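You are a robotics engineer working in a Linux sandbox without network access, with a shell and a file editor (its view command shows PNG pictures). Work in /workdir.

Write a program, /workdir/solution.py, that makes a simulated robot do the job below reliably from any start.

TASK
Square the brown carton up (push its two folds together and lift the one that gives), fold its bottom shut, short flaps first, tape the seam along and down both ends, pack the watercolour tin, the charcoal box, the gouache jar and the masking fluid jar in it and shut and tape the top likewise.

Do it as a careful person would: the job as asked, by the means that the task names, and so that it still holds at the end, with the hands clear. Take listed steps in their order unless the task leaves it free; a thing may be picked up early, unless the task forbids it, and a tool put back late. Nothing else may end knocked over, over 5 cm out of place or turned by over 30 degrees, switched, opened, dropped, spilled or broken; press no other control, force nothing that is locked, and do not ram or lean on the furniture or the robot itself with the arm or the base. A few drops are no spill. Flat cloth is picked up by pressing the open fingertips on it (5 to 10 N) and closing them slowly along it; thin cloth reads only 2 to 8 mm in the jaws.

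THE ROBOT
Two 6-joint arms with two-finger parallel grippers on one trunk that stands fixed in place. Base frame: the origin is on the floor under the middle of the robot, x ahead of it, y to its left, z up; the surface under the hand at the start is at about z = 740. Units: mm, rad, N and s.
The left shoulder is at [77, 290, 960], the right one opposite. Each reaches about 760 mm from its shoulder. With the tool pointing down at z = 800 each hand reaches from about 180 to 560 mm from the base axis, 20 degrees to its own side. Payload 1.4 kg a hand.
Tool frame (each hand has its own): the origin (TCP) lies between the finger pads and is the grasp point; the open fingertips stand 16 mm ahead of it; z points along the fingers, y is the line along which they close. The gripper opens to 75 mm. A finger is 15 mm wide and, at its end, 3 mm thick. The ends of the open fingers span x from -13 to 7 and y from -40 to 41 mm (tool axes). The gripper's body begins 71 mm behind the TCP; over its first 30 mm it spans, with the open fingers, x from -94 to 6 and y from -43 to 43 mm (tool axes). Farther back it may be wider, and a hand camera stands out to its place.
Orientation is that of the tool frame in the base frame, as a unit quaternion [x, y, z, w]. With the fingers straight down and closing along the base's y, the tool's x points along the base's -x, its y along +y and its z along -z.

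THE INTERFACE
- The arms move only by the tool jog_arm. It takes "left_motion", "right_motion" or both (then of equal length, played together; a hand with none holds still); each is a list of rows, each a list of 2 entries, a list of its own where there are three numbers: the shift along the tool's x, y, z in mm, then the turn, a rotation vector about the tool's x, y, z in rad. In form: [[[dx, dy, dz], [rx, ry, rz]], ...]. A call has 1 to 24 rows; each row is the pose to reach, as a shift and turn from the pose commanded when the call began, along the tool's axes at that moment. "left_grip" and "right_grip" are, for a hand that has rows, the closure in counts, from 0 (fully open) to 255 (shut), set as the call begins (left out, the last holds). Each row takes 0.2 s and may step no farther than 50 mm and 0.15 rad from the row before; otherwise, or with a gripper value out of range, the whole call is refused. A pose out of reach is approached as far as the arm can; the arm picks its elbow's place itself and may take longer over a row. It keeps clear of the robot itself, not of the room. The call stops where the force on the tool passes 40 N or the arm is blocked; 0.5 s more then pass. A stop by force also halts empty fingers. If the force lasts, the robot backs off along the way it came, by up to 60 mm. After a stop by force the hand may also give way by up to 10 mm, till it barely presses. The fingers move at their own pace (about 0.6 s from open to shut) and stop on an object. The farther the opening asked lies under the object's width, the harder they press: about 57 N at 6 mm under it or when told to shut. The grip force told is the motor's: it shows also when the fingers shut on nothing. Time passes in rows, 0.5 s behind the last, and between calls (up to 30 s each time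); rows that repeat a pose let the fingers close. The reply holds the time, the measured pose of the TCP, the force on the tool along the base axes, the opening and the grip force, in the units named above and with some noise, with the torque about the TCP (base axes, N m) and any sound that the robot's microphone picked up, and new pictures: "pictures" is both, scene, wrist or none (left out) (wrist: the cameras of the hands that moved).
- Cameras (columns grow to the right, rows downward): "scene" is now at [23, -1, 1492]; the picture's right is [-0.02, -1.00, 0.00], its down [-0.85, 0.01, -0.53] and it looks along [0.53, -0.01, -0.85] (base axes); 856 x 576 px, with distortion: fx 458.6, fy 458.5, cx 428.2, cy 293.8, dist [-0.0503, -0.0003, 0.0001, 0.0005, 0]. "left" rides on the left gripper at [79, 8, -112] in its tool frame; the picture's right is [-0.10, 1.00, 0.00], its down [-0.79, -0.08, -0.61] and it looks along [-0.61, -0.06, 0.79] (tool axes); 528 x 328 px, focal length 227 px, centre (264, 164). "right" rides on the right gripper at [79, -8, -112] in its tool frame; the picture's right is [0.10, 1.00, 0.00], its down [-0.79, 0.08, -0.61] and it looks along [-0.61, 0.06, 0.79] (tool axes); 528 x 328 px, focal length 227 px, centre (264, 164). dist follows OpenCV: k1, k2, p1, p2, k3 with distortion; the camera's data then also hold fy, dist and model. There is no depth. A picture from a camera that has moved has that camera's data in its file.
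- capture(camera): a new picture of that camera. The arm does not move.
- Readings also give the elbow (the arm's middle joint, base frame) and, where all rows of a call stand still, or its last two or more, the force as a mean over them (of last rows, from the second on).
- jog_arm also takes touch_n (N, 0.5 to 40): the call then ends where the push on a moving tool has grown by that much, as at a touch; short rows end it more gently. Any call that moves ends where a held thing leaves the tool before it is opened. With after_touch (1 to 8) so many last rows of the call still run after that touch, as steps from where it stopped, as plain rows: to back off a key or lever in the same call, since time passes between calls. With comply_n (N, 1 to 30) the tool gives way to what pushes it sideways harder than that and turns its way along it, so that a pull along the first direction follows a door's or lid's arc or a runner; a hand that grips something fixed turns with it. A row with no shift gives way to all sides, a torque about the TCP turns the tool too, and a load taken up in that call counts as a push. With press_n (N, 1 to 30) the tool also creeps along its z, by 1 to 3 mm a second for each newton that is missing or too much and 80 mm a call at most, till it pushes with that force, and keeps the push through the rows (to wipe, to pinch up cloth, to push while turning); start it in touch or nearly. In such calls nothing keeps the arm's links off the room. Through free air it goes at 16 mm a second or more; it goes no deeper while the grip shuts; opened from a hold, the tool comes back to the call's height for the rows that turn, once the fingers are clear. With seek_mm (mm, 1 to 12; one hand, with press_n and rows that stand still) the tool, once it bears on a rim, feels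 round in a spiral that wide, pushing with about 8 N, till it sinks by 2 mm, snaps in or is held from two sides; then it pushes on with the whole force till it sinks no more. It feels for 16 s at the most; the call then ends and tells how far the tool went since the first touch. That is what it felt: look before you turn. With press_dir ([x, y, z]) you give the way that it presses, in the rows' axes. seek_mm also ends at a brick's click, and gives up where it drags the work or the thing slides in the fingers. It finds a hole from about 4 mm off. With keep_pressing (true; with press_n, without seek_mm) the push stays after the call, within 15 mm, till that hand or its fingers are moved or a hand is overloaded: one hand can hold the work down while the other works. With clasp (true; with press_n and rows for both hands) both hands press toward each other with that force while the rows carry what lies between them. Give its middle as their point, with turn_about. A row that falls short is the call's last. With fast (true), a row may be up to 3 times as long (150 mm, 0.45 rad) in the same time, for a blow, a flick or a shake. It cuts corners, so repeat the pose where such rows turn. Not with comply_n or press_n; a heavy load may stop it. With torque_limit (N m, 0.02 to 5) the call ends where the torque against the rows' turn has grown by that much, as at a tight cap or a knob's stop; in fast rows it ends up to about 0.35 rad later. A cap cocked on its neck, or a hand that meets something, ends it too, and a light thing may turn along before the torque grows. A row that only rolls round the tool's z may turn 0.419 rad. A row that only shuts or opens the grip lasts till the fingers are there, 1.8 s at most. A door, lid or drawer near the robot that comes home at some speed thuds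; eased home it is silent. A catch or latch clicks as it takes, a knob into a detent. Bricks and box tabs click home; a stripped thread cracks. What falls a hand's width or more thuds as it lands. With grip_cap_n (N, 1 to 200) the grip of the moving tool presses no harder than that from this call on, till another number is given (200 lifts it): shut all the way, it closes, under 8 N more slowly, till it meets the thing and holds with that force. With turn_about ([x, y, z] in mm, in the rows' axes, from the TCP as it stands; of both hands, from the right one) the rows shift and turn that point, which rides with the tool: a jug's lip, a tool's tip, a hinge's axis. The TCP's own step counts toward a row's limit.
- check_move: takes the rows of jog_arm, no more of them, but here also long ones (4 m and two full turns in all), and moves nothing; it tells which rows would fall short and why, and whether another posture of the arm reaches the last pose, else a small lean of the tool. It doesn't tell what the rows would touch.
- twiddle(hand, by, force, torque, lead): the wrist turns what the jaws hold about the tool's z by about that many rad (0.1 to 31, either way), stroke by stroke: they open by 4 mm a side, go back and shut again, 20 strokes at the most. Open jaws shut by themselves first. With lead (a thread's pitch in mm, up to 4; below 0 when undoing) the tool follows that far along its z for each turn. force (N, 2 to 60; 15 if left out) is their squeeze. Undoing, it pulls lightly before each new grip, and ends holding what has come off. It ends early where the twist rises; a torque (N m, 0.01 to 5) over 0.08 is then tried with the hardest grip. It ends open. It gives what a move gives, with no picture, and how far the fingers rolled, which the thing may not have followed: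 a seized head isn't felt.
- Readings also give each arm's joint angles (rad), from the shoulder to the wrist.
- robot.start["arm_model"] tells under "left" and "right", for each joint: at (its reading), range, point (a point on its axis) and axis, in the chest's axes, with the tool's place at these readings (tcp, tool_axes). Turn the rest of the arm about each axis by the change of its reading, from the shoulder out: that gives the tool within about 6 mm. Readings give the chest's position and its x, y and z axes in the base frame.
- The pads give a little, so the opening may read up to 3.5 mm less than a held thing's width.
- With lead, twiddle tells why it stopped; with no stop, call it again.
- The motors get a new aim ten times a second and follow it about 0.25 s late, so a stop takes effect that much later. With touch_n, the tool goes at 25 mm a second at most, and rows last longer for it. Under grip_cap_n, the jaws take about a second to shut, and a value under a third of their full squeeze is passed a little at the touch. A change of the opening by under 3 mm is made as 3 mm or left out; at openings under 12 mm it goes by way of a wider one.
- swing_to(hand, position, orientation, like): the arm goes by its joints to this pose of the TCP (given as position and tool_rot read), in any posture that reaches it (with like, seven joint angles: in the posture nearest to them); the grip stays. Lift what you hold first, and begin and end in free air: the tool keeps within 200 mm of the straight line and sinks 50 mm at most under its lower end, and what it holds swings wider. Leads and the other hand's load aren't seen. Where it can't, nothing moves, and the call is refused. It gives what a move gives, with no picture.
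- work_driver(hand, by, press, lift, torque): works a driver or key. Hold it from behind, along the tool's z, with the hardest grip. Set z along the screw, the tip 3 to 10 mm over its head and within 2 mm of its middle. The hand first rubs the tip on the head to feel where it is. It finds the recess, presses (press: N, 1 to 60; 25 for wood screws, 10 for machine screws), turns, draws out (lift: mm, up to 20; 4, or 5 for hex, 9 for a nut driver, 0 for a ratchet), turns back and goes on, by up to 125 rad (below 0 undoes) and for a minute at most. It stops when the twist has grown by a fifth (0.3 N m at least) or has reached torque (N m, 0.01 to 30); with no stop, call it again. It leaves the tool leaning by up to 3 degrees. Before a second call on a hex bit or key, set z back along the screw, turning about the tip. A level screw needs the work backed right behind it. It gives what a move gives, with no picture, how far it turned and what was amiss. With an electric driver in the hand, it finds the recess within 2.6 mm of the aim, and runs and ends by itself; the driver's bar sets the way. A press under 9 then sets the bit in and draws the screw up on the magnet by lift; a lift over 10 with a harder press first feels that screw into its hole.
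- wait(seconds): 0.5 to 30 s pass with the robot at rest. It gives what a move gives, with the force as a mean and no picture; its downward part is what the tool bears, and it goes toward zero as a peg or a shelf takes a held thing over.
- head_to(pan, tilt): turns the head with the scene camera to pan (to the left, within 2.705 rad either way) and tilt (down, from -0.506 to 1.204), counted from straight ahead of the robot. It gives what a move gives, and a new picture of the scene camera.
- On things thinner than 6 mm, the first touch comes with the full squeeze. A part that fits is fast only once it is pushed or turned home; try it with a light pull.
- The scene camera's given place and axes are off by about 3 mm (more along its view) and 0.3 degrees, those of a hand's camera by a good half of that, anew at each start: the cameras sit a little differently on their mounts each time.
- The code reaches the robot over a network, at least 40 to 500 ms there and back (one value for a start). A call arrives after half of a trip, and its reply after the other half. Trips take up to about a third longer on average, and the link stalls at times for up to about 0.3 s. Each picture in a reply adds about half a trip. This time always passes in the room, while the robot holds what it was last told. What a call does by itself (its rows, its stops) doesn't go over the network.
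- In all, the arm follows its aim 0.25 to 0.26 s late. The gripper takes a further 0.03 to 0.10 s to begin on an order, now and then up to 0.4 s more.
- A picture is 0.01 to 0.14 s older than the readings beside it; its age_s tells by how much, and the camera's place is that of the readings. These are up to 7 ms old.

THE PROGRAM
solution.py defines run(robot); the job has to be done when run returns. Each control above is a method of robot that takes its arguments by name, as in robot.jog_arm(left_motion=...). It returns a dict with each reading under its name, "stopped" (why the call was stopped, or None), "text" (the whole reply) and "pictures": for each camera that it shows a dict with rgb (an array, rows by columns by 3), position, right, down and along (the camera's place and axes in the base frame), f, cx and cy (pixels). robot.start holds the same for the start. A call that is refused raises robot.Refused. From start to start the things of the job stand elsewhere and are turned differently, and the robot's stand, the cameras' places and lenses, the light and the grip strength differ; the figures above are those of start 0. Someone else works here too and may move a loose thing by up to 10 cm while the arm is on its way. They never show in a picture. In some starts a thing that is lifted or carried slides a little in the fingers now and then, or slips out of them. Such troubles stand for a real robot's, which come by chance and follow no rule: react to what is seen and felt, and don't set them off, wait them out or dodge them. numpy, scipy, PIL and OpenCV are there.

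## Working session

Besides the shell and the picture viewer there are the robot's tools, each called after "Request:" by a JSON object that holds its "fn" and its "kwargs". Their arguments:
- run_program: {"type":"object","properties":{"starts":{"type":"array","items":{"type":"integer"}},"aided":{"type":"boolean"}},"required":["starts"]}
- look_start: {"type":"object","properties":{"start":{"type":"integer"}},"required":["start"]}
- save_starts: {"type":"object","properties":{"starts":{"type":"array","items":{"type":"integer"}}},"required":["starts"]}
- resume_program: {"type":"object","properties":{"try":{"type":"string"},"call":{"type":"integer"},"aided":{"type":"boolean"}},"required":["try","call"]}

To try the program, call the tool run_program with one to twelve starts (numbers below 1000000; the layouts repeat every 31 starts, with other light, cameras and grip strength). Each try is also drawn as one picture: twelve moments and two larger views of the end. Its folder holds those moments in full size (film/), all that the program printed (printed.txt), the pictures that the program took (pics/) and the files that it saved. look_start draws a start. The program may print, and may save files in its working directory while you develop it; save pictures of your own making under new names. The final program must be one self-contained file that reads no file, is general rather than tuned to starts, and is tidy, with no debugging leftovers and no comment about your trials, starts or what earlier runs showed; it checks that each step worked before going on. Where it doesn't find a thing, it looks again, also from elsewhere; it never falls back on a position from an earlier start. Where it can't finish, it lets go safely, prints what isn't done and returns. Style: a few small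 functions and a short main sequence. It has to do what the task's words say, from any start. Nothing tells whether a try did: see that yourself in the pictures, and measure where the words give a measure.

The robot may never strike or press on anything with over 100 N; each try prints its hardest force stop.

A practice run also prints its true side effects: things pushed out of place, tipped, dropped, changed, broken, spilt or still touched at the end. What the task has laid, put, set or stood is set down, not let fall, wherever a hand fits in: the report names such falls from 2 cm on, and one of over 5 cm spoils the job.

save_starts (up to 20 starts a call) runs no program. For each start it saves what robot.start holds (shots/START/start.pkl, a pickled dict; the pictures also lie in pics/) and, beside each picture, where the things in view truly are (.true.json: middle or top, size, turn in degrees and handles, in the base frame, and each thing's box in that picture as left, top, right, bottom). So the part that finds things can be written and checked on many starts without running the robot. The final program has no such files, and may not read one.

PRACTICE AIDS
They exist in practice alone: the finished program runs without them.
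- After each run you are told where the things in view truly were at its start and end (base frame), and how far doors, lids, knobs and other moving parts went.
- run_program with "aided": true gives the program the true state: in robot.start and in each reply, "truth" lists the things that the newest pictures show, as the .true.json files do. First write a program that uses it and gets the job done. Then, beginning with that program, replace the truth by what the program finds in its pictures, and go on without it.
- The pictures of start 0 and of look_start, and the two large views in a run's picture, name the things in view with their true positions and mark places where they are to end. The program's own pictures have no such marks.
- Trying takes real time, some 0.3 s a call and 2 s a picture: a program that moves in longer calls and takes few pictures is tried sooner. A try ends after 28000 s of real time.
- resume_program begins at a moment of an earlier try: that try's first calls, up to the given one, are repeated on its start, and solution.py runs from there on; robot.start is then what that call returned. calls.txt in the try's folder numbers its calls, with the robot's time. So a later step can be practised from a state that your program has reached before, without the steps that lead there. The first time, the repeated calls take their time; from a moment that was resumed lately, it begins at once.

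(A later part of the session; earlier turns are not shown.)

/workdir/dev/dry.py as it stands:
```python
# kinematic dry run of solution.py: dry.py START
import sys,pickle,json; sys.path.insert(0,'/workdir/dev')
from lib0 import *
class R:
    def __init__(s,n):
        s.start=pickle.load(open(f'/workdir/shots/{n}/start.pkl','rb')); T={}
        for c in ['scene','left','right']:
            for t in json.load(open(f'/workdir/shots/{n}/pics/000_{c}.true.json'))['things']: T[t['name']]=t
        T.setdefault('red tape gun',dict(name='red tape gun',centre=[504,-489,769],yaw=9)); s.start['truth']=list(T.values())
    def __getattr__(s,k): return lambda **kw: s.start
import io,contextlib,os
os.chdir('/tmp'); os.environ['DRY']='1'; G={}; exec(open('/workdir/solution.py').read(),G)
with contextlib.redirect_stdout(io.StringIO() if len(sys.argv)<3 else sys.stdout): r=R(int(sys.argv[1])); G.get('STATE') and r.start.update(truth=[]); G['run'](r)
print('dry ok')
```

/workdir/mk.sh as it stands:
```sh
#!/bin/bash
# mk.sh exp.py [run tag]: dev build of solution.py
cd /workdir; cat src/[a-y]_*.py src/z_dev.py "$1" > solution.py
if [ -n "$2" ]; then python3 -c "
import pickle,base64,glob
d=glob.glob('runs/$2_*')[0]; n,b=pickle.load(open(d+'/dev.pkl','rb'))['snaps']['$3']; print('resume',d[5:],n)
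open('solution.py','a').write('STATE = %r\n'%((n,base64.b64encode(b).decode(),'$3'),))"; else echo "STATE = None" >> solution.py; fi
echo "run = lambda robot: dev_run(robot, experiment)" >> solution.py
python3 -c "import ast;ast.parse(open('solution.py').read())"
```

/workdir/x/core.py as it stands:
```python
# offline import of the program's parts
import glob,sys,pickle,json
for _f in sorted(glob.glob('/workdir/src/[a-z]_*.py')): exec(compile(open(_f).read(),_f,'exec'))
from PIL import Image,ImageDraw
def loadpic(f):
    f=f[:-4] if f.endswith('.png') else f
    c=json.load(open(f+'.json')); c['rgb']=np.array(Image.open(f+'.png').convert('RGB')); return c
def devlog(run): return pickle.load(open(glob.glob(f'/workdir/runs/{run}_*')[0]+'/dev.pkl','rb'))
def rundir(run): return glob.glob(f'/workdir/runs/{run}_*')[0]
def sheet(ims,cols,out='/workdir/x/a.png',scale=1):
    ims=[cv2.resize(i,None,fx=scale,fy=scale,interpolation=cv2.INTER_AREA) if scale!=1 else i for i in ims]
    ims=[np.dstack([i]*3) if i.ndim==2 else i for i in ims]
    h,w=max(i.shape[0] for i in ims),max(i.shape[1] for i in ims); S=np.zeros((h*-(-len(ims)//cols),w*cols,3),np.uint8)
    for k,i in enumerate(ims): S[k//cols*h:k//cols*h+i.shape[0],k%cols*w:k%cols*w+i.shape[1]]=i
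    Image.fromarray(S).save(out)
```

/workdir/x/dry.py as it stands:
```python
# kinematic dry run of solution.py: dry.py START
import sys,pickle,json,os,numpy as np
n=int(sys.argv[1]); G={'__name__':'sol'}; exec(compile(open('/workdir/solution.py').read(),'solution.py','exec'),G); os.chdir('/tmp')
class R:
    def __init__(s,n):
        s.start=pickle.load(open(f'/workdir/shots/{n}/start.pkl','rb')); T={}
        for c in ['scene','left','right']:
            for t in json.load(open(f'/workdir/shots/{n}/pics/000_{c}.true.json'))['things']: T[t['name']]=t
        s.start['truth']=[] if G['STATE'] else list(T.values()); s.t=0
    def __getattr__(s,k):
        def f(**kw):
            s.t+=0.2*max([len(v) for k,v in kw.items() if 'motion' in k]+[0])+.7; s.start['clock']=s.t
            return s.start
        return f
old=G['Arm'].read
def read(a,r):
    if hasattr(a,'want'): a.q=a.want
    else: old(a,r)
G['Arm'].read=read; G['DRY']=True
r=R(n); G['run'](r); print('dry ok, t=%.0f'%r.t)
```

Request:
{"fn": "run_program", "kwargs": {"starts": [0,1,2,3,4,5,7,8,10,12,14,19], "aided": true}}

```text
start 0: the program ran to its end; ended at 58 s after 34 calls; force stops 0; side effects: none; picture: runs/063_start0/film.png
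truly, at the start (base frame, mm): watercolour tin middle [321.0, 81.0, 751.0], turned -179.0 degrees; brown carton inside top [519.0, -84.0, 813.0], turned -174.0 degrees; charcoal box middle [435.0, 134.0, 753.0], turned 112.0 degrees; gouache jar middle [561.0, 47.0, 761.0], turned -111.0 degrees; masking fluid jar middle [572.0, 207.0, 761.0], turned 158.0 degrees; brown carton right wall middle [354.0, -147.0, 744.0], turned to 2.0 degrees (shut 90.0, open 0.0); brown carton right bottom flap middle [346.0, -65.0, 744.0], turned to -0.0 degrees (shut 90.0, open 0.0); brown carton back wall middle [384.0, -144.0, 751.0], turned to 178.0 degrees (shut 90.0, open 0.0); brown carton back bottom flap middle [375.0, -58.0, 751.0], turned to 0.0 degrees (shut 90.0, open 0.0); brown carton right top flap middle [363.0, -229.0, 744.0], turned to -0.0 degrees (shut 90.0, open 0.0); brown carton back top flap middle [394.0, -229.0, 751.0], turned to 0.0 degrees (shut 90.0, open 0.0); brown carton front bottom flap middle [514.0, -43.0, 742.0], turned to 0.0 degrees (shut 90.0, open 0.0); brown carton left wall middle [553.0, -125.0, 748.0], turned to 2.0 degrees (shut 90.0, open 0.0); brown carton left bottom flap middle [544.0, -43.0, 748.0], turned to 0.0 degrees (shut 90.0, open 0.0); brown carton front top flap middle [533.0, -214.0, 742.0], turned to 0.0 degrees (shut 90.0, open 0.0); brown carton left top flap middle [562.0, -207.0, 748.0], turned to 0.0 degrees (shut 90.0, open 0.0)
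truly, at the end (base frame, mm): watercolour tin middle [321.0, 81.0, 751.0], turned -179.0 degrees; brown carton inside top [519.0, -84.0, 813.0], turned -174.0 degrees; charcoal box middle [435.0, 134.0, 753.0], turned 112.0 degrees; gouache jar middle [561.0, 47.0, 761.0], turned -111.0 degrees; masking fluid jar middle [572.0, 207.0, 761.0], turned 158.0 degrees; frame side middle [372.0, -754.0, 827.0], turned -90.0 degrees; frame side middle [372.0, -821.0, 827.0], turned 90.0 degrees; wooden holder middle [372.0, -788.0, 753.0], turned -90.0 degrees; red tape gun middle [466.0, -516.0, 769.0], turned 10.0 degrees; glazing sheet middle [525.0, -780.0, 808.0], turned -90.0 degrees
truly, parts that move: brown carton right wall turns from 90 (shut) to 0 (open) degrees: 2 at the start, 2 to 2 on the way, 2 at the end; brown carton right bottom flap turns from 90 (shut) to 0 (open) degrees: -0 at the start, -0 to -0 on the way, -0 at the end; brown carton back wall turns from 90 (shut) to 0 (open) degrees: 178 at the start, 178 to 178 on the way, 178 at the end; brown carton back bottom flap turns from 90 (shut) to 0 (open) degrees: 0 at the start, 0 to 0 on the way, 0 at the end; brown carton right top flap turns from 90 (shut) to 0 (open) degrees: -0 at the start, -0 to -0 on the way, -0 at the end; brown carton back top flap turns from 90 (shut) to 0 (open) degrees: 0 at the start, 0 to 0 on the way, 0 at the end; brown carton front bottom flap turns from 90 (shut) to 0 (open) degrees: 0 at the start, 0 to 0 on the way, 0 at the end; brown carton left wall turns from 90 (shut) to 0 (open) degrees: 2 at the start, 2 to 2 on the way, 2 at the end
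left 90
right 90
cpu 2 calls 34

start 1: the program ran to its end; ended at 63 s after 34 calls; force stops 0; side effects: none; picture: runs/063_start1/film.png
truly, at the start (base frame, mm): brown carton middle [402.0, -53.0, 742.0], turned -97.0 degrees; watercolour tin middle [436.0, 133.0, 751.0], turned 90.0 degrees; brown carton inside top [358.0, -48.0, 813.0], turned -97.0 degrees; charcoal box middle [624.0, 222.0, 753.0], turned 26.0 degrees; gouache jar middle [421.0, 218.0, 761.0], turned 131.0 degrees; masking fluid jar middle [577.0, 105.0, 761.0], turned -72.0 degrees; brown carton back bottom flap middle [300.0, -182.0, 751.0], turned to 0.0 degrees (shut 90.0, open 0.0); brown carton front bottom flap middle [317.0, -43.0, 742.0], turned to 0.0 degrees (shut 90.0, open 0.0); brown carton left bottom flap middle [324.0, -14.0, 748.0], turned to 0.0 degrees (shut 90.0, open 0.0); brown carton back wall middle [386.0, -192.0, 751.0], turned to 178.0 degrees (shut 90.0, open 0.0); brown carton left wall middle [406.0, -23.0, 748.0], turned to 2.0 degrees (shut 90.0, open 0.0); brown carton left top flap middle [488.0, -33.0, 748.0], turned to 0.0 degrees (shut 90.0, open 0.0); brown carton back top flap middle [472.0, -202.0, 751.0], turned to 0.0 degrees (shut 90.0, open 0.0); brown carton front top flap middle [488.0, -63.0, 742.0], turned to 0.0 degrees (shut 90.0, open 0.0)
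truly, at the end (base frame, mm): watercolour tin middle [436.0, 133.0, 751.0], turned 90.0 degrees; brown carton inside top [358.0, -48.0, 813.0], turned -97.0 degrees; charcoal box middle [624.0, 222.0, 753.0], turned 26.0 degrees; gouache jar middle [421.0, 218.0, 761.0], turned 131.0 degrees; masking fluid jar middle [577.0, 105.0, 761.0], turned -72.0 degrees; frame side middle [372.0, -704.0, 827.0], turned -90.0 degrees; frame side middle [372.0, -771.0, 827.0], turned 90.0 degrees; wooden holder middle [372.0, -737.0, 753.0], turned -90.0 degrees; glazing sheet middle [525.0, -730.0, 808.0], turned -90.0 degrees; red tape gun middle [504.0, -489.0, 769.0], turned 9.0 degrees; small picture middle [585.0, -730.0, 808.0], turned -90.0 degrees; slotted stand middle [557.0, -730.0, 754.0], turned -90.0 degrees
truly, parts that move: brown carton back bottom flap turns from 90 (shut) to 0 (open) degrees: 0 at the start, 0 to 0 on the way, 0 at the end; brown carton front bottom flap turns from 90 (shut) to 0 (open) degrees: 0 at the start, 0 to 0 on the way, 0 at the end; brown carton left bottom flap turns from 90 (shut) to 0 (open) degrees: 0 at the start, 0 to 0 on the way, 0 at the end; brown carton back wall turns from 90 (shut) to 0 (open) degrees: 178 at the start, 178 to 178 on the way, 178 at the end; brown carton left wall turns from 90 (shut) to 0 (open) degrees: 2 at the start, 2 to 2 on the way, 2 at the end; brown carton left top flap turns from 90 (shut) to 0 (open) degrees: 0 at the start, 0 to 0 on the way, 0 at the end; brown carton back top flap turns from 90 (shut) to 0 (open) degrees: 0 at the start, 0 to 0 on the way, 0 at the end; brown carton front top flap turns from 90 (shut) to 0 (open) degrees: 0 at the start, 0 to 0 on the way, 0 at the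 end
left 90
right 90
cpu 2 calls 34

start 2: the program ran to its end; ended at 51 s after 33 calls; force stops 0; side effects: none; picture: runs/063_start2/film.png
truly, at the start (base frame, mm): brown carton middle [382.0, -178.0, 742.0], turned -80.0 degrees; watercolour tin middle [353.0, 107.0, 751.0], turned -101.0 degrees; brown carton inside top [338.0, -185.0, 813.0], turned -80.0 degrees; charcoal box middle [234.0, 125.0, 753.0], turned -160.0 degrees; gouache jar middle [441.0, 2.0, 761.0], turned -25.0 degrees; masking fluid jar middle [558.0, 134.0, 761.0], turned -84.0 degrees; brown carton left wall middle [377.0, -148.0, 748.0], turned to 2.0 degrees (shut 90.0, open 0.0); brown carton left bottom flap middle [295.0, -163.0, 748.0], turned to 0.0 degrees (shut 90.0, open 0.0); brown carton front bottom flap middle [297.0, -193.0, 742.0], turned to 0.0 degrees (shut 90.0, open 0.0); brown carton left top flap middle [458.0, -133.0, 748.0], turned to 0.0 degrees (shut 90.0, open 0.0); brown carton front top flap middle [467.0, -162.0, 742.0], turned to 0.0 degrees (shut 90.0, open 0.0); brown carton back wall middle [407.0, -315.0, 751.0], turned to 178.0 degrees (shut 90.0, open 0.0); brown carton back bottom flap middle [322.0, -331.0, 751.0], turned to 0.0 degrees (shut 90.0, open 0.0); brown carton back top flap middle [492.0, -300.0, 751.0], turned to 0.0 degrees (shut 90.0, open 0.0); carton leaflet middle [669.0, -222.0, 873.0], turned -88.0 degrees
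truly, at the end (base frame, mm): brown carton middle [382.0, -178.0, 742.0], turned -80.0 degrees; watercolour tin middle [353.0, 107.0, 751.0], turned -101.0 degrees; brown carton inside top [338.0, -185.0, 813.0], turned -80.0 degrees; charcoal box middle [234.0, 125.0, 753.0], turned -160.0 degrees; gouache jar middle [441.0, 2.0, 761.0], turned -25.0 degrees; masking fluid jar middle [558.0, 134.0, 761.0], turned -84.0 degrees; frame side middle [322.0, -804.0, 827.0], turned -90.0 degrees; frame side middle [322.0, -871.0, 827.0], turned 90.0 degrees; brown carton back bottom flap middle [322.0, -331.0, 751.0], turned to 0.0 degrees (shut 90.0, open 0.0); wooden holder middle [322.0, -837.0, 753.0], turned -90.0 degrees; red tape gun middle [490.0, -571.0, 769.0], turned 4.0 degrees; glazing sheet middle [475.0, -830.0, 808.0], turned -90.0 degrees; brown carton back wall middle [407.0, -315.0, 751.0], turned to 178.0 degrees (shut 90.0, open 0.0); small picture middle [535.0, -830.0, 808.0], turned -90.0 degrees
truly, parts that move: brown carton left wall turns from 90 (shut) to 0 (open) degrees: 2 at the start, 2 to 2 on the way, 2 at the end; brown carton left bottom flap turns from 90 (shut) to 0 (open) degrees: 0 at the start, 0 to 0 on the way, 0 at the end; brown carton front bottom flap turns from 90 (shut) to 0 (open) degrees: 0 at the start, 0 to 0 on the way, 0 at the end; brown carton left top flap turns from 90 (shut) to 0 (open) degrees: 0 at the start, 0 to 0 on the way, 0 at the end; brown carton front top flap turns from 90 (shut) to 0 (open) degrees: 0 at the start, 0 to 0 on the way, 0 at the end; brown carton back wall turns from 90 (shut) to 0 (open) degrees: 178 at the start, 178 to 178 on the way, 178 at the end; brown carton back bottom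 flap turns from 90 (shut) to 0 (open) degrees: 0 at the start, 0 to 0 on the way, 0 at the end; brown carton back top flap turns from 90 (shut) to 0 (open) degrees: 0 at the start, 0 to 0 on the way, 0 at the end
left 38
right 90
cpu 2 calls 33

start 3: the program ran to its end; ended at 68 s after 35 calls; force stops 0; side effects: none; picture: runs/063_start3/film.png
truly, at the start (base frame, mm): brown carton middle [334.0, -238.0, 742.0], turned -86.0 degrees; watercolour tin middle [335.0, -62.0, 751.0], turned -63.0 degrees; brown carton inside top [290.0, -241.0, 813.0], turned -86.0 degrees; charcoal box middle [326.0, 83.0, 753.0], turned 130.0 degrees; gouache jar middle [553.0, 99.0, 761.0], turned 163.0 degrees; masking fluid jar middle [517.0, -80.0, 761.0], turned -9.0 degrees; brown carton left bottom flap middle [250.0, -214.0, 748.0], turned to 0.0 degrees (shut 90.0, open 0.0); brown carton front bottom flap middle [248.0, -244.0, 742.0], turned to 0.0 degrees (shut 90.0, open 0.0); brown carton left wall middle [332.0, -208.0, 748.0], turned to 2.0 degrees (shut 90.0, open 0.0); brown carton back bottom flap middle [258.0, -384.0, 751.0], turned to 0.0 degrees (shut 90.0, open 0.0); brown carton back wall middle [344.0, -378.0, 751.0], turned to 178.0 degrees (shut 90.0, open 0.0); brown carton left top flap middle [414.0, -203.0, 748.0], turned to 0.0 degrees (shut 90.0, open 0.0); brown carton front top flap middle [420.0, -233.0, 742.0], turned to 0.0 degrees (shut 90.0, open 0.0); brown carton back top flap middle [430.0, -372.0, 751.0], turned to 0.0 degrees (shut 90.0, open 0.0); carton leaflet middle [686.0, -213.0, 873.0], turned -96.0 degrees
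truly, at the end (base frame, mm): brown carton middle [334.0, -238.0, 742.0], turned -86.0 degrees; watercolour tin middle [335.0, -62.0, 751.0], turned -63.0 degrees; brown carton inside top [290.0, -241.0, 813.0], turned -86.0 degrees; charcoal box middle [326.0, 83.0, 753.0], turned 130.0 degrees; gouache jar middle [553.0, 99.0, 761.0], turned 163.0 degrees; masking fluid jar middle [517.0, -80.0, 761.0], turned -9.0 degrees; brown carton back bottom flap middle [258.0, -384.0, 751.0], turned to 0.0 degrees (shut 90.0, open 0.0); red tape gun middle [447.0, -619.0, 769.0], turned 10.0 degrees; brown carton back wall middle [344.0, -378.0, 751.0], turned to 178.0 degrees (shut 90.0, open 0.0); frame side middle [372.0, -854.0, 827.0], turned -90.0 degrees; brown carton back top flap middle [430.0, -372.0, 751.0], turned to 0.0 degrees (shut 90.0, open 0.0); frame side middle [372.0, -921.0, 827.0], turned 90.0 degrees; wooden holder middle [372.0, -888.0, 753.0], turned -90.0 degrees; brown carton front bottom flap middle [248.0, -244.0, 742.0], turned to 0.0 degrees (shut 90.0, open 0.0); brown carton left bottom flap middle [250.0, -214.0, 748.0], turned to 0.0 degrees (shut 90.0, open 0.0)
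truly, parts that move: brown carton left bottom flap turns from 90 (shut) to 0 (open) degrees: 0 at the start, 0 to 0 on the way, 0 at the end; brown carton front bottom flap turns from 90 (shut) to 0 (open) degrees: 0 at the start, 0 to 0 on the way, 0 at the end; brown carton left wall turns from 90 (shut) to 0 (open) degrees: 2 at the start, 2 to 2 on the way, 2 at the end; brown carton back bottom flap turns from 90 (shut) to 0 (open) degrees: 0 at the start, 0 to 0 on the way, 0 at the end; brown carton back wall turns from 90 (shut) to 0 (open) degrees: 178 at the start, 178 to 178 on the way, 178 at the end; brown carton left top flap turns from 90 (shut) to 0 (open) degrees: 0 at the start, 0 to 0 on the way, 0 at the end; brown carton front top flap turns from 90 (shut) to 0 (open) degrees: 0 at the start, 0 to 0 on the way, 0 at the end; brown carton back top flap turns from 90 (shut) to 0 (open) degrees: 0 at the start, 0 to 0 on the way, 0 at the end
left 10
right 90
cpu 2 calls 35

start 4: the program ran to its end; ended at 50 s after 33 calls; force stops 0; side effects: none; picture: runs/063_start4/film.png
truly, at the start (base frame, mm): brown carton middle [482.0, -230.0, 742.0], turned -90.0 degrees; watercolour tin middle [411.0, 2.0, 751.0], turned 138.0 degrees; brown carton inside top [437.0, -230.0, 813.0], turned -90.0 degrees; charcoal box middle [556.0, -67.0, 753.0], turned 43.0 degrees; gouache jar middle [544.0, 108.0, 761.0], turned -131.0 degrees; masking fluid jar middle [659.0, -42.0, 761.0], turned -160.0 degrees; brown carton front bottom flap middle [396.0, -230.0, 742.0], turned to 0.0 degrees (shut 90.0, open 0.0); brown carton left bottom flap middle [400.0, -200.0, 748.0], turned to 0.0 degrees (shut 90.0, open 0.0); brown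 carton back bottom flap middle [396.0, -370.0, 751.0], turned to 0.0 degrees (shut 90.0, open 0.0); brown carton left wall middle [482.0, -200.0, 748.0], turned to 2.0 degrees (shut 90.0, open 0.0); brown carton back wall middle [482.0, -370.0, 751.0], turned to 178.0 degrees (shut 90.0, open 0.0); brown carton left top flap middle [564.0, -200.0, 748.0], turned to 0.0 degrees (shut 90.0, open 0.0); brown carton front top flap middle [568.0, -230.0, 742.0], turned to 0.0 degrees (shut 90.0, open 0.0); brown carton back top flap middle [568.0, -370.0, 751.0], turned to 0.0 degrees (shut 90.0, open 0.0)
truly, at the end (base frame, mm): brown carton middle [482.0, -230.0, 742.0], turned -90.0 degrees; watercolour tin middle [411.0, 2.0, 751.0], turned 138.0 degrees; brown carton inside top [437.0, -230.0, 813.0], turned -90.0 degrees; charcoal box middle [556.0, -67.0, 753.0], turned 43.0 degrees; gouache jar middle [544.0, 108.0, 761.0], turned -131.0 degrees; masking fluid jar middle [659.0, -42.0, 761.0], turned -160.0 degrees; brown carton back bottom flap middle [396.0, -370.0, 751.0], turned to 0.0 degrees (shut 90.0, open 0.0); frame side middle [422.0, -854.0, 827.0], turned -90.0 degrees; red tape gun middle [516.0, -616.0, 769.0], turned 10.0 degrees; brown carton back wall middle [482.0, -370.0, 751.0], turned to 178.0 degrees (shut 90.0, open 0.0); frame side middle [422.0, -921.0, 827.0], turned 90.0 degrees; wooden holder middle [422.0, -888.0, 753.0], turned -90.0 degrees
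truly, parts that move: brown carton front bottom flap turns from 90 (shut) to 0 (open) degrees: 0 at the start, 0 to 0 on the way, 0 at the end; brown carton left bottom flap turns from 90 (shut) to 0 (open) degrees: 0 at the start, 0 to 0 on the way, 0 at the end; brown carton back bottom flap turns from 90 (shut) to 0 (open) degrees: 0 at the start, 0 to 0 on the way, 0 at the end; brown carton left wall turns from 90 (shut) to 0 (open) degrees: 2 at the start, 2 to 2 on the way, 2 at the end; brown carton back wall turns from 90 (shut) to 0 (open) degrees: 178 at the start, 178 to 178 on the way, 178 at the end; brown carton left top flap turns from 90 (shut) to 0 (open) degrees: 0 at the start, 0 to 0 on the way, 0 at the end; brown carton front top flap turns from 90 (shut) to 0 (open) degrees: 0 at the start, 0 to 0 on the way, 0 at the end; brown carton back top flap turns from 90 (shut) to 0 (open) degrees: 0 at the start, 0 to 0 on the way, 0 at the end
left 18
right 90
cpu 2 calls 33

start 5: the program ran to its end; ended at 50 s after 33 calls; force stops 0; side effects: none; picture: runs/063_start5/film.png
truly, at the start (base frame, mm): brown carton middle [383.0, -264.0, 742.0], turned -80.0 degrees; watercolour tin middle [323.0, 24.0, 751.0], turned 91.0 degrees; brown carton inside top [339.0, -271.0, 813.0], turned -80.0 degrees; charcoal box middle [575.0, 43.0, 753.0], turned -178.0 degrees; gouache jar middle [368.0, -81.0, 761.0], turned -96.0 degrees; masking fluid jar middle [270.0, -90.0, 761.0], turned 74.0 degrees; brown carton front bottom flap middle [298.0, -278.0, 742.0], turned to 0.0 degrees (shut 90.0, open 0.0); brown carton left bottom flap middle [297.0, -248.0, 748.0], turned to 0.0 degrees (shut 90.0, open 0.0); brown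 carton back bottom flap middle [322.0, -416.0, 751.0], turned to 0.0 degrees (shut 90.0, open 0.0); brown carton left wall middle [378.0, -234.0, 748.0], turned to 2.0 degrees (shut 90.0, open 0.0); brown carton back wall middle [407.0, -402.0, 751.0], turned to 178.0 degrees (shut 90.0, open 0.0); brown carton left top flap middle [459.0, -220.0, 748.0], turned to 0.0 degrees (shut 90.0, open 0.0); brown carton front top flap middle [468.0, -249.0, 742.0], turned to 0.0 degrees (shut 90.0, open 0.0); brown carton back top flap middle [492.0, -387.0, 751.0], turned to 0.0 degrees (shut 90.0, open 0.0); red tape gun middle [445.0, -637.0, 769.0], turned 3.0 degrees; carton leaflet middle [712.0, -334.0, 873.0], turned -95.0 degrees
truly, at the end (base frame, mm): brown carton middle [383.0, -264.0, 742.0], turned -80.0 degrees; watercolour tin middle [323.0, 24.0, 751.0], turned 91.0 degrees; brown carton inside top [339.0, -271.0, 813.0], turned -80.0 degrees; charcoal box middle [575.0, 43.0, 753.0], turned -178.0 degrees; gouache jar middle [368.0, -81.0, 761.0], turned -96.0 degrees; masking fluid jar middle [270.0, -90.0, 761.0], turned 74.0 degrees; brown carton back bottom flap middle [322.0, -416.0, 751.0], turned to 0.0 degrees (shut 90.0, open 0.0); red tape gun middle [445.0, -637.0, 769.0], turned 3.0 degrees; brown carton back wall middle [407.0, -402.0, 751.0], turned to 178.0 degrees (shut 90.0, open 0.0); frame side middle [322.0, -854.0, 827.0], turned -90.0 degrees; brown carton front bottom flap middle [298.0, -278.0, 742.0], turned to 0.0 degrees (shut 90.0, open 0.0); brown carton back top flap middle [492.0, -387.0, 751.0], turned to 0.0 degrees (shut 90.0, open 0.0); frame side middle [322.0, -921.0, 827.0], turned 90.0 degrees; wooden holder middle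 [322.0, -888.0, 753.0], turned -90.0 degrees; brown carton left bottom flap middle [297.0, -248.0, 748.0], turned to 0.0 degrees (shut 90.0, open 0.0); glazing sheet middle [475.0, -880.0, 808.0], turned -90.0 degrees
truly, parts that move: brown carton front bottom flap turns from 90 (shut) to 0 (open) degrees: 0 at the start, 0 to 0 on the way, 0 at the end; brown carton left bottom flap turns from 90 (shut) to 0 (open) degrees: 0 at the start, 0 to 0 on the way, 0 at the end; brown carton back bottom flap turns from 90 (shut) to 0 (open) degrees: 0 at the start, 0 to 0 on the way, 0 at the end; brown carton left wall turns from 90 (shut) to 0 (open) degrees: 2 at the start, 2 to 2 on the way, 2 at the end; brown carton back wall turns from 90 (shut) to 0 (open) degrees: 178 at the start, 178 to 178 on the way, 178 at the end; brown carton left top flap turns from 90 (shut) to 0 (open) degrees: 0 at the start, 0 to 0 on the way, 0 at the end; brown carton front top flap turns from 90 (shut) to 0 (open) degrees: 0 at the start, 0 to 0 on the way, 0 at the end; brown carton back top flap turns from 90 (shut) to 0 (open) degrees: 0 at the start, 0 to 0 on the way, 0 at the end
left 8
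right 90
cpu 2 calls 33

start 7: the program ran to its end; ended at 67 s after 34 calls; force stops 0; side effects: none; picture: runs/063_start7/film.png
truly, at the start (base frame, mm): watercolour tin middle [401.0, -51.0, 751.0], turned -63.0 degrees; brown carton inside top [344.0, -230.0, 813.0], turned -98.0 degrees; charcoal box middle [334.0, 54.0, 753.0], turned 101.0 degrees; gouache jar middle [620.0, 69.0, 761.0], turned -119.0 degrees; masking fluid jar middle [539.0, 11.0, 761.0], turned 151.0 degrees; brown carton left bottom flap middle [311.0, -195.0, 748.0], turned to 0.0 degrees (shut 90.0, open 0.0); brown carton front bottom flap middle [302.0, -224.0, 742.0], turned to 0.0 degrees (shut 90.0, open 0.0); brown carton back bottom flap middle [282.0, -363.0, 751.0], turned to 0.0 degrees (shut 90.0, open 0.0); brown carton left wall middle [392.0, -207.0, 748.0], turned to 2.0 degrees (shut 90.0, open 0.0); brown carton back wall middle [367.0, -375.0, 751.0], turned to 178.0 degrees (shut 90.0, open 0.0); brown carton left top flap middle [474.0, -219.0, 748.0], turned to 0.0 degrees (shut 90.0, open 0.0); brown carton front top flap middle [473.0, -249.0, 742.0], turned to 0.0 degrees (shut 90.0, open 0.0); brown carton back top flap middle [453.0, -388.0, 751.0], turned to 0.0 degrees (shut 90.0, open 0.0)
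truly, at the end (base frame, mm): brown carton middle [388.0, -237.0, 742.0], turned -98.0 degrees; watercolour tin middle [401.0, -51.0, 751.0], turned -63.0 degrees; brown carton inside top [344.0, -230.0, 813.0], turned -98.0 degrees; charcoal box middle [334.0, 54.0, 753.0], turned 101.0 degrees; gouache jar middle [620.0, 69.0, 761.0], turned -119.0 degrees; masking fluid jar middle [539.0, 11.0, 761.0], turned 151.0 degrees; brown carton back bottom flap middle [282.0, -363.0, 751.0], turned to 0.0 degrees (shut 90.0, open 0.0); red tape gun middle [460.0, -658.0, 769.0], turned 21.0 degrees; brown carton back wall middle [367.0, -375.0, 751.0], turned to 178.0 degrees (shut 90.0, open 0.0); frame side middle [372.0, -854.0, 827.0], turned -90.0 degrees; brown carton back top flap middle [453.0, -388.0, 751.0], turned to 0.0 degrees (shut 90.0, open 0.0); frame side middle [372.0, -921.0, 827.0], turned 90.0 degrees; wooden holder middle [372.0, -888.0, 753.0], turned -90.0 degrees
truly, parts that move: brown carton left bottom flap turns from 90 (shut) to 0 (open) degrees: 0 at the start, 0 to 0 on the way, 0 at the end; brown carton front bottom flap turns from 90 (shut) to 0 (open) degrees: 0 at the start, 0 to 0 on the way, 0 at the end; brown carton back bottom flap turns from 90 (shut) to 0 (open) degrees: 0 at the start, 0 to 0 on the way, 0 at the end; brown carton left wall turns from 90 (shut) to 0 (open) degrees: 2 at the start, 2 to 2 on the way, 2 at the end; brown carton back wall turns from 90 (shut) to 0 (open) degrees: 178 at the start, 178 to 178 on the way, 178 at the end; brown carton left top flap turns from 90 (shut) to 0 (open) degrees: 0 at the start, 0 to 0 on the way, 0 at the end; brown carton front top flap turns from 90 (shut) to 0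 (open) degrees: 0 at the start, 0 to 0 on the way, 0 at the end; brown carton back top flap turns from 90 (shut) to 0 (open) degrees: 0 at the start, 0 to 0 on the way, 0 at the end
left 14
right 90
cpu 2 calls 34

start 8: the program ran to its end; ended at 64 s after 34 calls; force stops 0; side effects: none; picture: runs/063_start8/film.png
truly, at the start (base frame, mm): watercolour tin middle [426.0, -52.0, 751.0], turned -84.0 degrees; brown carton inside top [552.0, -171.0, 813.0], turned -152.0 degrees; charcoal box middle [491.0, 69.0, 753.0], turned -146.0 degrees; gouache jar middle [673.0, -51.0, 761.0], turned -110.0 degrees; masking fluid jar middle [639.0, 26.0, 761.0], turned 14.0 degrees; brown carton back bottom flap middle [409.0, -200.0, 751.0], turned to 0.0 degrees (shut 90.0, open 0.0); brown carton back wall middle [450.0, -276.0, 751.0], turned to 178.0 degrees (shut 90.0, open 0.0); brown carton back top flap middle [490.0, -352.0, 751.0], turned to 0.0 degrees (shut 90.0, open 0.0); brown carton front bottom flap middle [533.0, -134.0, 742.0], turned to 0.0 degrees (shut 90.0, open 0.0); brown carton left bottom flap middle [561.0, -123.0, 748.0], turned to 0.0 degrees (shut 90.0, open 0.0); brown carton left wall middle [600.0, -196.0, 748.0], turned to 2.0 degrees (shut 90.0, open 0.0); brown carton left top flap middle [639.0, -269.0, 748.0], turned to 0.0 degrees (shut 90.0, open 0.0)
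truly, at the end (base frame, mm): brown carton middle [573.0, -210.0, 742.0], turned -152.0 degrees; watercolour tin middle [426.0, -52.0, 751.0], turned -84.0 degrees; brown carton inside top [552.0, -171.0, 813.0], turned -152.0 degrees; charcoal box middle [491.0, 69.0, 753.0], turned -146.0 degrees; gouache jar middle [673.0, -51.0, 761.0], turned -110.0 degrees; masking fluid jar middle [639.0, 26.0, 761.0], turned 14.0 degrees; brown carton right top flap middle [462.0, -363.0, 744.0], turned to -0.0 degrees (shut 90.0, open 0.0); red tape gun middle [535.0, -634.0, 769.0], turned 8.0 degrees; frame side middle [472.0, -854.0, 827.0], turned -90.0 degrees; brown carton back top flap middle [490.0, -352.0, 751.0], turned to 0.0 degrees (shut 90.0, open 0.0)
truly, parts that move: brown carton back bottom flap turns from 90 (shut) to 0 (open) degrees: 0 at the start, 0 to 0 on the way, 0 at the end; brown carton back wall turns from 90 (shut) to 0 (open) degrees: 178 at the start, 178 to 178 on the way, 178 at the end; brown carton back top flap turns from 90 (shut) to 0 (open) degrees: 0 at the start, 0 to 0 on the way, 0 at the end; brown carton front bottom flap turns from 90 (shut) to 0 (open) degrees: 0 at the start, 0 to 0 on the way, 0 at the end; brown carton left bottom flap turns from 90 (shut) to 0 (open) degrees: 0 at the start, 0 to 0 on the way, 0 at the end; brown carton left wall turns from 90 (shut) to 0 (open) degrees: 2 at the start, 2 to 2 on the way, 2 at the end; brown carton left top flap turns from 90 (shut) to 0 (open) degrees: 0 at the start, 0 to 0 on the way, 0 at the end; brown carton right bottom flap turns from 90 (shut) to 0 (open) degrees: -0 at the start, -0 to -0 on the way, -0 at the end
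left 41
right 90
cpu 2 calls 34

start 10: the program ran to its end; ended at 71 s after 34 calls; force stops 0; side effects: none; picture: runs/063_start10/film.png
truly, at the start (base frame, mm): brown carton middle [395.0, -116.0, 742.0], turned -74.0 degrees; watercolour tin middle [441.0, 97.0, 751.0], turned -102.0 degrees; brown carton inside top [352.0, -128.0, 813.0], turned -74.0 degrees; charcoal box middle [318.0, 196.0, 753.0], turned 33.0 degrees; gouache jar middle [550.0, 72.0, 761.0], turned -10.0 degrees; masking fluid jar middle [614.0, 151.0, 761.0], turned -50.0 degrees; brown carton left bottom flap middle [308.0, -110.0, 748.0], turned to 0.0 degrees (shut 90.0, open 0.0); brown carton front bottom flap middle [312.0, -140.0, 742.0], turned to 0.0 degrees (shut 90.0, open 0.0); brown carton left wall middle [387.0, -87.0, 748.0], turned to 2.0 degrees (shut 90.0, open 0.0); brown carton back bottom flap middle [352.0, -274.0, 751.0], turned to 0.0 degrees (shut 90.0, open 0.0); brown carton left top flap middle [466.0, -64.0, 748.0], turned to 0.0 degrees (shut 90.0, open 0.0); brown carton front top flap middle [478.0, -91.0, 742.0], turned to 0.0 degrees (shut 90.0, open 0.0); brown carton back wall middle [434.0, -250.0, 751.0], turned to 178.0 degrees (shut 90.0, open 0.0); brown carton back top flap middle [517.0, -226.0, 751.0], turned to 0.0 degrees (shut 90.0, open 0.0)
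truly, at the end (base frame, mm): brown carton middle [395.0, -116.0, 742.0], turned -74.0 degrees; watercolour tin middle [441.0, 97.0, 751.0], turned -102.0 degrees; brown carton inside top [352.0, -128.0, 813.0], turned -74.0 degrees; charcoal box middle [318.0, 196.0, 753.0], turned 33.0 degrees; gouache jar middle [550.0, 72.0, 761.0], turned -10.0 degrees; masking fluid jar middle [614.0, 151.0, 761.0], turned -50.0 degrees; frame side middle [372.0, -704.0, 827.0], turned -90.0 degrees; frame side middle [372.0, -771.0, 827.0], turned 90.0 degrees; wooden holder middle [372.0, -737.0, 753.0], turned -90.0 degrees; glazing sheet middle [525.0, -730.0, 808.0], turned -90.0 degrees; red tape gun middle [492.0, -508.0, 769.0], turned 10.0 degrees; brown carton back bottom flap middle [352.0, -274.0, 751.0], turned to 0.0 degrees (shut 90.0, open 0.0); small picture middle [585.0, -730.0, 808.0], turned -90.0 degrees; slotted stand middle [557.0, -730.0, 754.0], turned -90.0 degrees
truly, parts that move: brown carton left bottom flap turns from 90 (shut) to 0 (open) degrees: 0 at the start, 0 to 0 on the way, 0 at the end; brown carton front bottom flap turns from 90 (shut) to 0 (open) degrees: 0 at the start, 0 to 0 on the way, 0 at the end; brown carton left wall turns from 90 (shut) to 0 (open) degrees: 2 at the start, 2 to 2 on the way, 2 at the end; brown carton back bottom flap turns from 90 (shut) to 0 (open) degrees: 0 at the start, 0 to 0 on the way, 0 at the end; brown carton left top flap turns from 90 (shut) to 0 (open) degrees: 0 at the start, 0 to 0 on the way, 0 at the end; brown carton front top flap turns from 90 (shut) to 0 (open) degrees: 0 at the start, 0 to 0 on the way, 0 at the end; brown carton back wall turns from 90 (shut) to 0 (open) degrees: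 178 at the start, 178 to 178 on the way, 178 at the end; brown carton back top flap turns from 90 (shut) to 0 (open) degrees: 0 at the start, 0 to 0 on the way, 0 at the end
left 87
right 90
cpu 2 calls 34

start 12: the program ran to its end; ended at 45 s after 33 calls; force stops 0; side effects: none; picture: runs/063_start12/film.png
truly, at the start (base frame, mm): brown carton middle [411.0, -171.0, 742.0], turned -92.0 degrees; watercolour tin middle [381.0, 26.0, 751.0], turned -131.0 degrees; brown carton inside top [367.0, -170.0, 813.0], turned -92.0 degrees; charcoal box middle [267.0, 147.0, 753.0], turned 56.0 degrees; gouache jar middle [531.0, 53.0, 761.0], turned -160.0 degrees; masking fluid jar middle [541.0, 134.0, 761.0], turned -109.0 degrees; brown carton left bottom flap middle [330.0, -138.0, 748.0], turned to 0.0 degrees (shut 90.0, open 0.0); brown carton front bottom flap middle [325.0, -168.0, 742.0], turned to 0.0 degrees (shut 90.0, open 0.0); brown carton left wall middle [412.0, -141.0, 748.0], turned to 2.0 degrees (shut 90.0, open 0.0); brown carton back bottom flap middle [321.0, -308.0, 751.0], turned to 0.0 degrees (shut 90.0, open 0.0); brown carton back wall middle [407.0, -311.0, 751.0], turned to 178.0 degrees (shut 90.0, open 0.0); brown carton left top flap middle [494.0, -143.0, 748.0], turned to 0.0 degrees (shut 90.0, open 0.0); brown carton front top flap middle [498.0, -173.0, 742.0], turned to 0.0 degrees (shut 90.0, open 0.0); brown carton back top flap middle [493.0, -313.0, 751.0], turned to 0.0 degrees (shut 90.0, open 0.0)
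truly, at the end (base frame, mm): watercolour tin middle [381.0, 26.0, 751.0], turned -131.0 degrees; brown carton inside top [367.0, -170.0, 813.0], turned -92.0 degrees; charcoal box middle [267.0, 147.0, 753.0], turned 56.0 degrees; gouache jar middle [531.0, 53.0, 761.0], turned -160.0 degrees; masking fluid jar middle [541.0, 134.0, 761.0], turned -109.0 degrees; frame side middle [322.0, -804.0, 827.0], turned -90.0 degrees; red tape gun middle [433.0, -561.0, 769.0], turned 19.0 degrees; brown carton back bottom flap middle [321.0, -308.0, 751.0], turned to 0.0 degrees (shut 90.0, open 0.0); frame side middle [322.0, -871.0, 827.0], turned 90.0 degrees; brown carton right wall middle [406.0, -341.0, 744.0], turned to 2.0 degrees (shut 90.0, open 0.0); wooden holder middle [322.0, -837.0, 753.0], turned -90.0 degrees; brown carton back wall middle [407.0, -311.0, 751.0], turned to 178.0 degrees (shut 90.0, open 0.0); glazing sheet middle [475.0, -830.0, 808.0], turned -90.0 degrees; brown carton right top flap middle [489.0, -343.0, 744.0], turned to -0.0 degrees (shut 90.0, open 0.0); brown carton back top flap middle [493.0, -313.0, 751.0], turned to 0.0 degrees (shut 90.0, open 0.0)
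truly, parts that move: brown carton left bottom flap turns from 90 (shut) to 0 (open) degrees: 0 at the start, 0 to 0 on the way, 0 at the end; brown carton front bottom flap turns from 90 (shut) to 0 (open) degrees: 0 at the start, 0 to 0 on the way, 0 at the end; brown carton left wall turns from 90 (shut) to 0 (open) degrees: 2 at the start, 2 to 2 on the way, 2 at the end; brown carton back bottom flap turns from 90 (shut) to 0 (open) degrees: 0 at the start, 0 to 0 on the way, 0 at the end; brown carton back wall turns from 90 (shut) to 0 (open) degrees: 178 at the start, 178 to 178 on the way, 178 at the end; brown carton left top flap turns from 90 (shut) to 0 (open) degrees: 0 at the start, 0 to 0 on the way, 0 at the end; brown carton front top flap turns from 90 (shut) to 0 (open) degrees: 0 at the start, 0 to 0 on the way, 0 at the end; brown carton back top flap turns from 90 (shut) to 0 (open) degrees: 0 at the start, 0 to 0 on the way, 0 at the end
left 42
right 90
cpu 2 calls 33

start 14: the program ran to its end; ended at 52 s after 33 calls; force stops 0; side effects: none; picture: runs/063_start14/film.png
truly, at the start (base frame, mm): watercolour tin middle [433.0, 68.0, 751.0], turned -154.0 degrees; brown carton inside top [401.0, -167.0, 813.0], turned -100.0 degrees; charcoal box middle [562.0, -16.0, 753.0], turned 86.0 degrees; gouache jar middle [547.0, 183.0, 761.0], turned -3.0 degrees; masking fluid jar middle [469.0, 185.0, 761.0], turned 176.0 degrees; brown carton left bottom flap middle [369.0, -131.0, 748.0], turned to 0.0 degrees (shut 90.0, open 0.0); brown carton front bottom flap middle [360.0, -160.0, 742.0], turned to 0.0 degrees (shut 90.0, open 0.0); brown carton left wall middle [450.0, -144.0, 748.0], turned to 2.0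 degrees (shut 90.0, open 0.0); brown carton back bottom flap middle [337.0, -298.0, 751.0], turned to 0.0 degrees (shut 90.0, open 0.0); brown carton back wall middle [422.0, -312.0, 751.0], turned to 178.0 degrees (shut 90.0, open 0.0); brown carton left top flap middle [531.0, -158.0, 748.0], turned to 0.0 degrees (shut 90.0, open 0.0); brown carton front top flap middle [530.0, -188.0, 742.0], turned to 0.0 degrees (shut 90.0, open 0.0); brown carton back top flap middle [507.0, -326.0, 751.0], turned to 0.0 degrees (shut 90.0, open 0.0)
truly, at the end (base frame, mm): brown carton middle [445.0, -174.0, 742.0], turned -100.0 degrees; watercolour tin middle [433.0, 68.0, 751.0], turned -154.0 degrees; brown carton inside top [401.0, -167.0, 813.0], turned -100.0 degrees; charcoal box middle [562.0, -16.0, 753.0], turned 86.0 degrees; gouache jar middle [547.0, 183.0, 761.0], turned -3.0 degrees; masking fluid jar middle [469.0, 185.0, 761.0], turned 176.0 degrees; frame side middle [422.0, -754.0, 827.0], turned -90.0 degrees; frame side middle [422.0, -821.0, 827.0], turned 90.0 degrees; brown carton back bottom flap middle [337.0, -298.0, 751.0], turned to 0.0 degrees (shut 90.0, open 0.0); brown carton right wall middle [417.0, -342.0, 744.0], turned to 2.0 degrees (shut 90.0, open 0.0); wooden holder middle [422.0, -788.0, 753.0], turned -90.0 degrees; brown carton back wall middle [422.0, -312.0, 751.0], turned to 178.0 degrees (shut 90.0, open 0.0); brown carton right top flap middle [498.0, -355.0, 744.0], turned to -0.0 degrees (shut 90.0, open 0.0); brown carton back top flap middle [507.0, -326.0, 751.0], turned to 0.0 degrees (shut 90.0, open 0.0)
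truly, parts that move: brown carton left bottom flap turns from 90 (shut) to 0 (open) degrees: 0 at the start, 0 to 0 on the way, 0 at the end; brown carton front bottom flap turns from 90 (shut) to 0 (open) degrees: 0 at the start, 0 to 0 on the way, 0 at the end; brown carton left wall turns from 90 (shut) to 0 (open) degrees: 2 at the start, 2 to 2 on the way, 2 at the end; brown carton back bottom flap turns from 90 (shut) to 0 (open) degrees: 0 at the start, 0 to 0 on the way, 0 at the end; brown carton back wall turns from 90 (shut) to 0 (open) degrees: 178 at the start, 178 to 178 on the way, 178 at the end; brown carton left top flap turns from 90 (shut) to 0 (open) degrees: 0 at the start, 0 to 0 on the way, 0 at the end; brown carton front top flap turns from 90 (shut) to 0 (open) degrees: 0 at the start, 0 to 0 on the way, 0 at the end; brown carton back top flap turns from 90 (shut) to 0 (open) degrees: 0 at the start, 0 to 0 on the way, 0 at the end
left 43
right 90
cpu 2 calls 33

start 19: the program ran to its end; ended at 55 s after 33 calls; force stops 0; side effects: none; picture: runs/063_start19/film.png
truly, at the start (base frame, mm): watercolour tin middle [357.0, 89.0, 751.0], turned 148.0 degrees; brown carton inside top [434.0, -102.0, 813.0], turned -86.0 degrees; charcoal box middle [297.0, 224.0, 753.0], turned -111.0 degrees; gouache jar middle [463.0, 161.0, 761.0], turned -18.0 degrees; masking fluid jar middle [540.0, 230.0, 761.0], turned 96.0 degrees; brown carton front bottom flap middle [392.0, -105.0, 742.0], turned to 0.0 degrees (shut 90.0, open 0.0); brown carton left bottom flap middle [394.0, -75.0, 748.0], turned to 0.0 degrees (shut 90.0, open 0.0); brown carton back bottom flap middle [403.0, -244.0, 751.0], turned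 to 0.0 degrees (shut 90.0, open 0.0); brown carton left wall middle [476.0, -68.0, 748.0], turned to 2.0 degrees (shut 90.0, open 0.0); brown carton back wall middle [489.0, -238.0, 751.0], turned to 178.0 degrees (shut 90.0, open 0.0); brown carton left top flap middle [558.0, -62.0, 748.0], turned to 0.0 degrees (shut 90.0, open 0.0); brown carton front top flap middle [564.0, -92.0, 742.0], turned to 0.0 degrees (shut 90.0, open 0.0); brown carton back top flap middle [575.0, -231.0, 751.0], turned to 0.0 degrees (shut 90.0, open 0.0); red tape gun middle [408.0, -454.0, 769.0], turned 0.0 degrees; carton leaflet middle [738.0, -195.0, 873.0], turned -80.0 degrees
truly, at the end (base frame, mm): brown carton middle [478.0, -98.0, 742.0], turned -86.0 degrees; watercolour tin middle [357.0, 89.0, 751.0], turned 148.0 degrees; brown carton inside top [434.0, -102.0, 813.0], turned -86.0 degrees; charcoal box middle [297.0, 224.0, 753.0], turned -111.0 degrees; gouache jar middle [463.0, 161.0, 761.0], turned -18.0 degrees; masking fluid jar middle [540.0, 230.0, 761.0], turned 96.0 degrees; frame side middle [322.0, -704.0, 827.0], turned -90.0 degrees; frame side middle [322.0, -771.0, 827.0], turned 90.0 degrees; wooden holder middle [322.0, -737.0, 753.0], turned -90.0 degrees; red tape gun middle [408.0, -454.0, 769.0], turned 0.0 degrees; glazing sheet middle [475.0, -730.0, 808.0], turned -90.0 degrees; small picture middle [535.0, -730.0, 808.0], turned -90.0 degrees; slotted stand middle [507.0, -730.0, 754.0], turned -90.0 degrees; brown carton back bottom flap middle [403.0, -244.0, 751.0], turned to 0.0 degrees (shut 90.0, open 0.0)
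truly, parts that move: brown carton front bottom flap turns from 90 (shut) to 0 (open) degrees: 0 at the start, 0 to 0 on the way, 0 at the end; brown carton left bottom flap turns from 90 (shut) to 0 (open) degrees: 0 at the start, 0 to 0 on the way, 0 at the end; brown carton back bottom flap turns from 90 (shut) to 0 (open) degrees: 0 at the start, 0 to 0 on the way, 0 at the end; brown carton left wall turns from 90 (shut) to 0 (open) degrees: 2 at the start, 2 to 2 on the way, 2 at the end; brown carton back wall turns from 90 (shut) to 0 (open) degrees: 178 at the start, 178 to 178 on the way, 178 at the end; brown carton left top flap turns from 90 (shut) to 0 (open) degrees: 0 at the start, 0 to 0 on the way, 0 at the end; brown carton front top flap turns from 90 (shut) to 0 (open) degrees: 0 at the start, 0 to 0 on the way, 0 at the end; brown carton back top flap turns from 90 (shut) to 0 (open) degrees: 0 at the start, 0 to 0 on the way, 0 at the end
left 90
right 90
cpu 2 calls 33
```

```bash
ls /workdir/runs | tail -12
```

```text
063_start0
063_start1
063_start10
063_start12
063_start14
063_start19
063_start2
063_start3
063_start4
063_start5
063_start7
063_start8
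```

```bash
cd /workdir
ls runs/063_start0/pics | head -20; cd x; python3 - <<'E'
from core import *
ims=[]
for s in (0,1,2,3,4,5,7,8,10,12,14,19):
    f=sorted(glob.glob(f'/workdir/runs/063_start{s}/pics/*scene.png'))[-1]
    ims.append(loadpic(f)['rgb'][60:500])
sheet(ims,3,scale=.75)
E
```

```text
000_left.json
000_left.png
000_right.json
000_right.png
000_scene.json
000_scene.png
002_scene.json
002_scene.png
006_left.json
006_left.png
007_right.json
007_right.png
011_left.json
011_left.png
012_right.json
012_right.png
016_left.json
016_left.png
017_right.json
017_right.png
```

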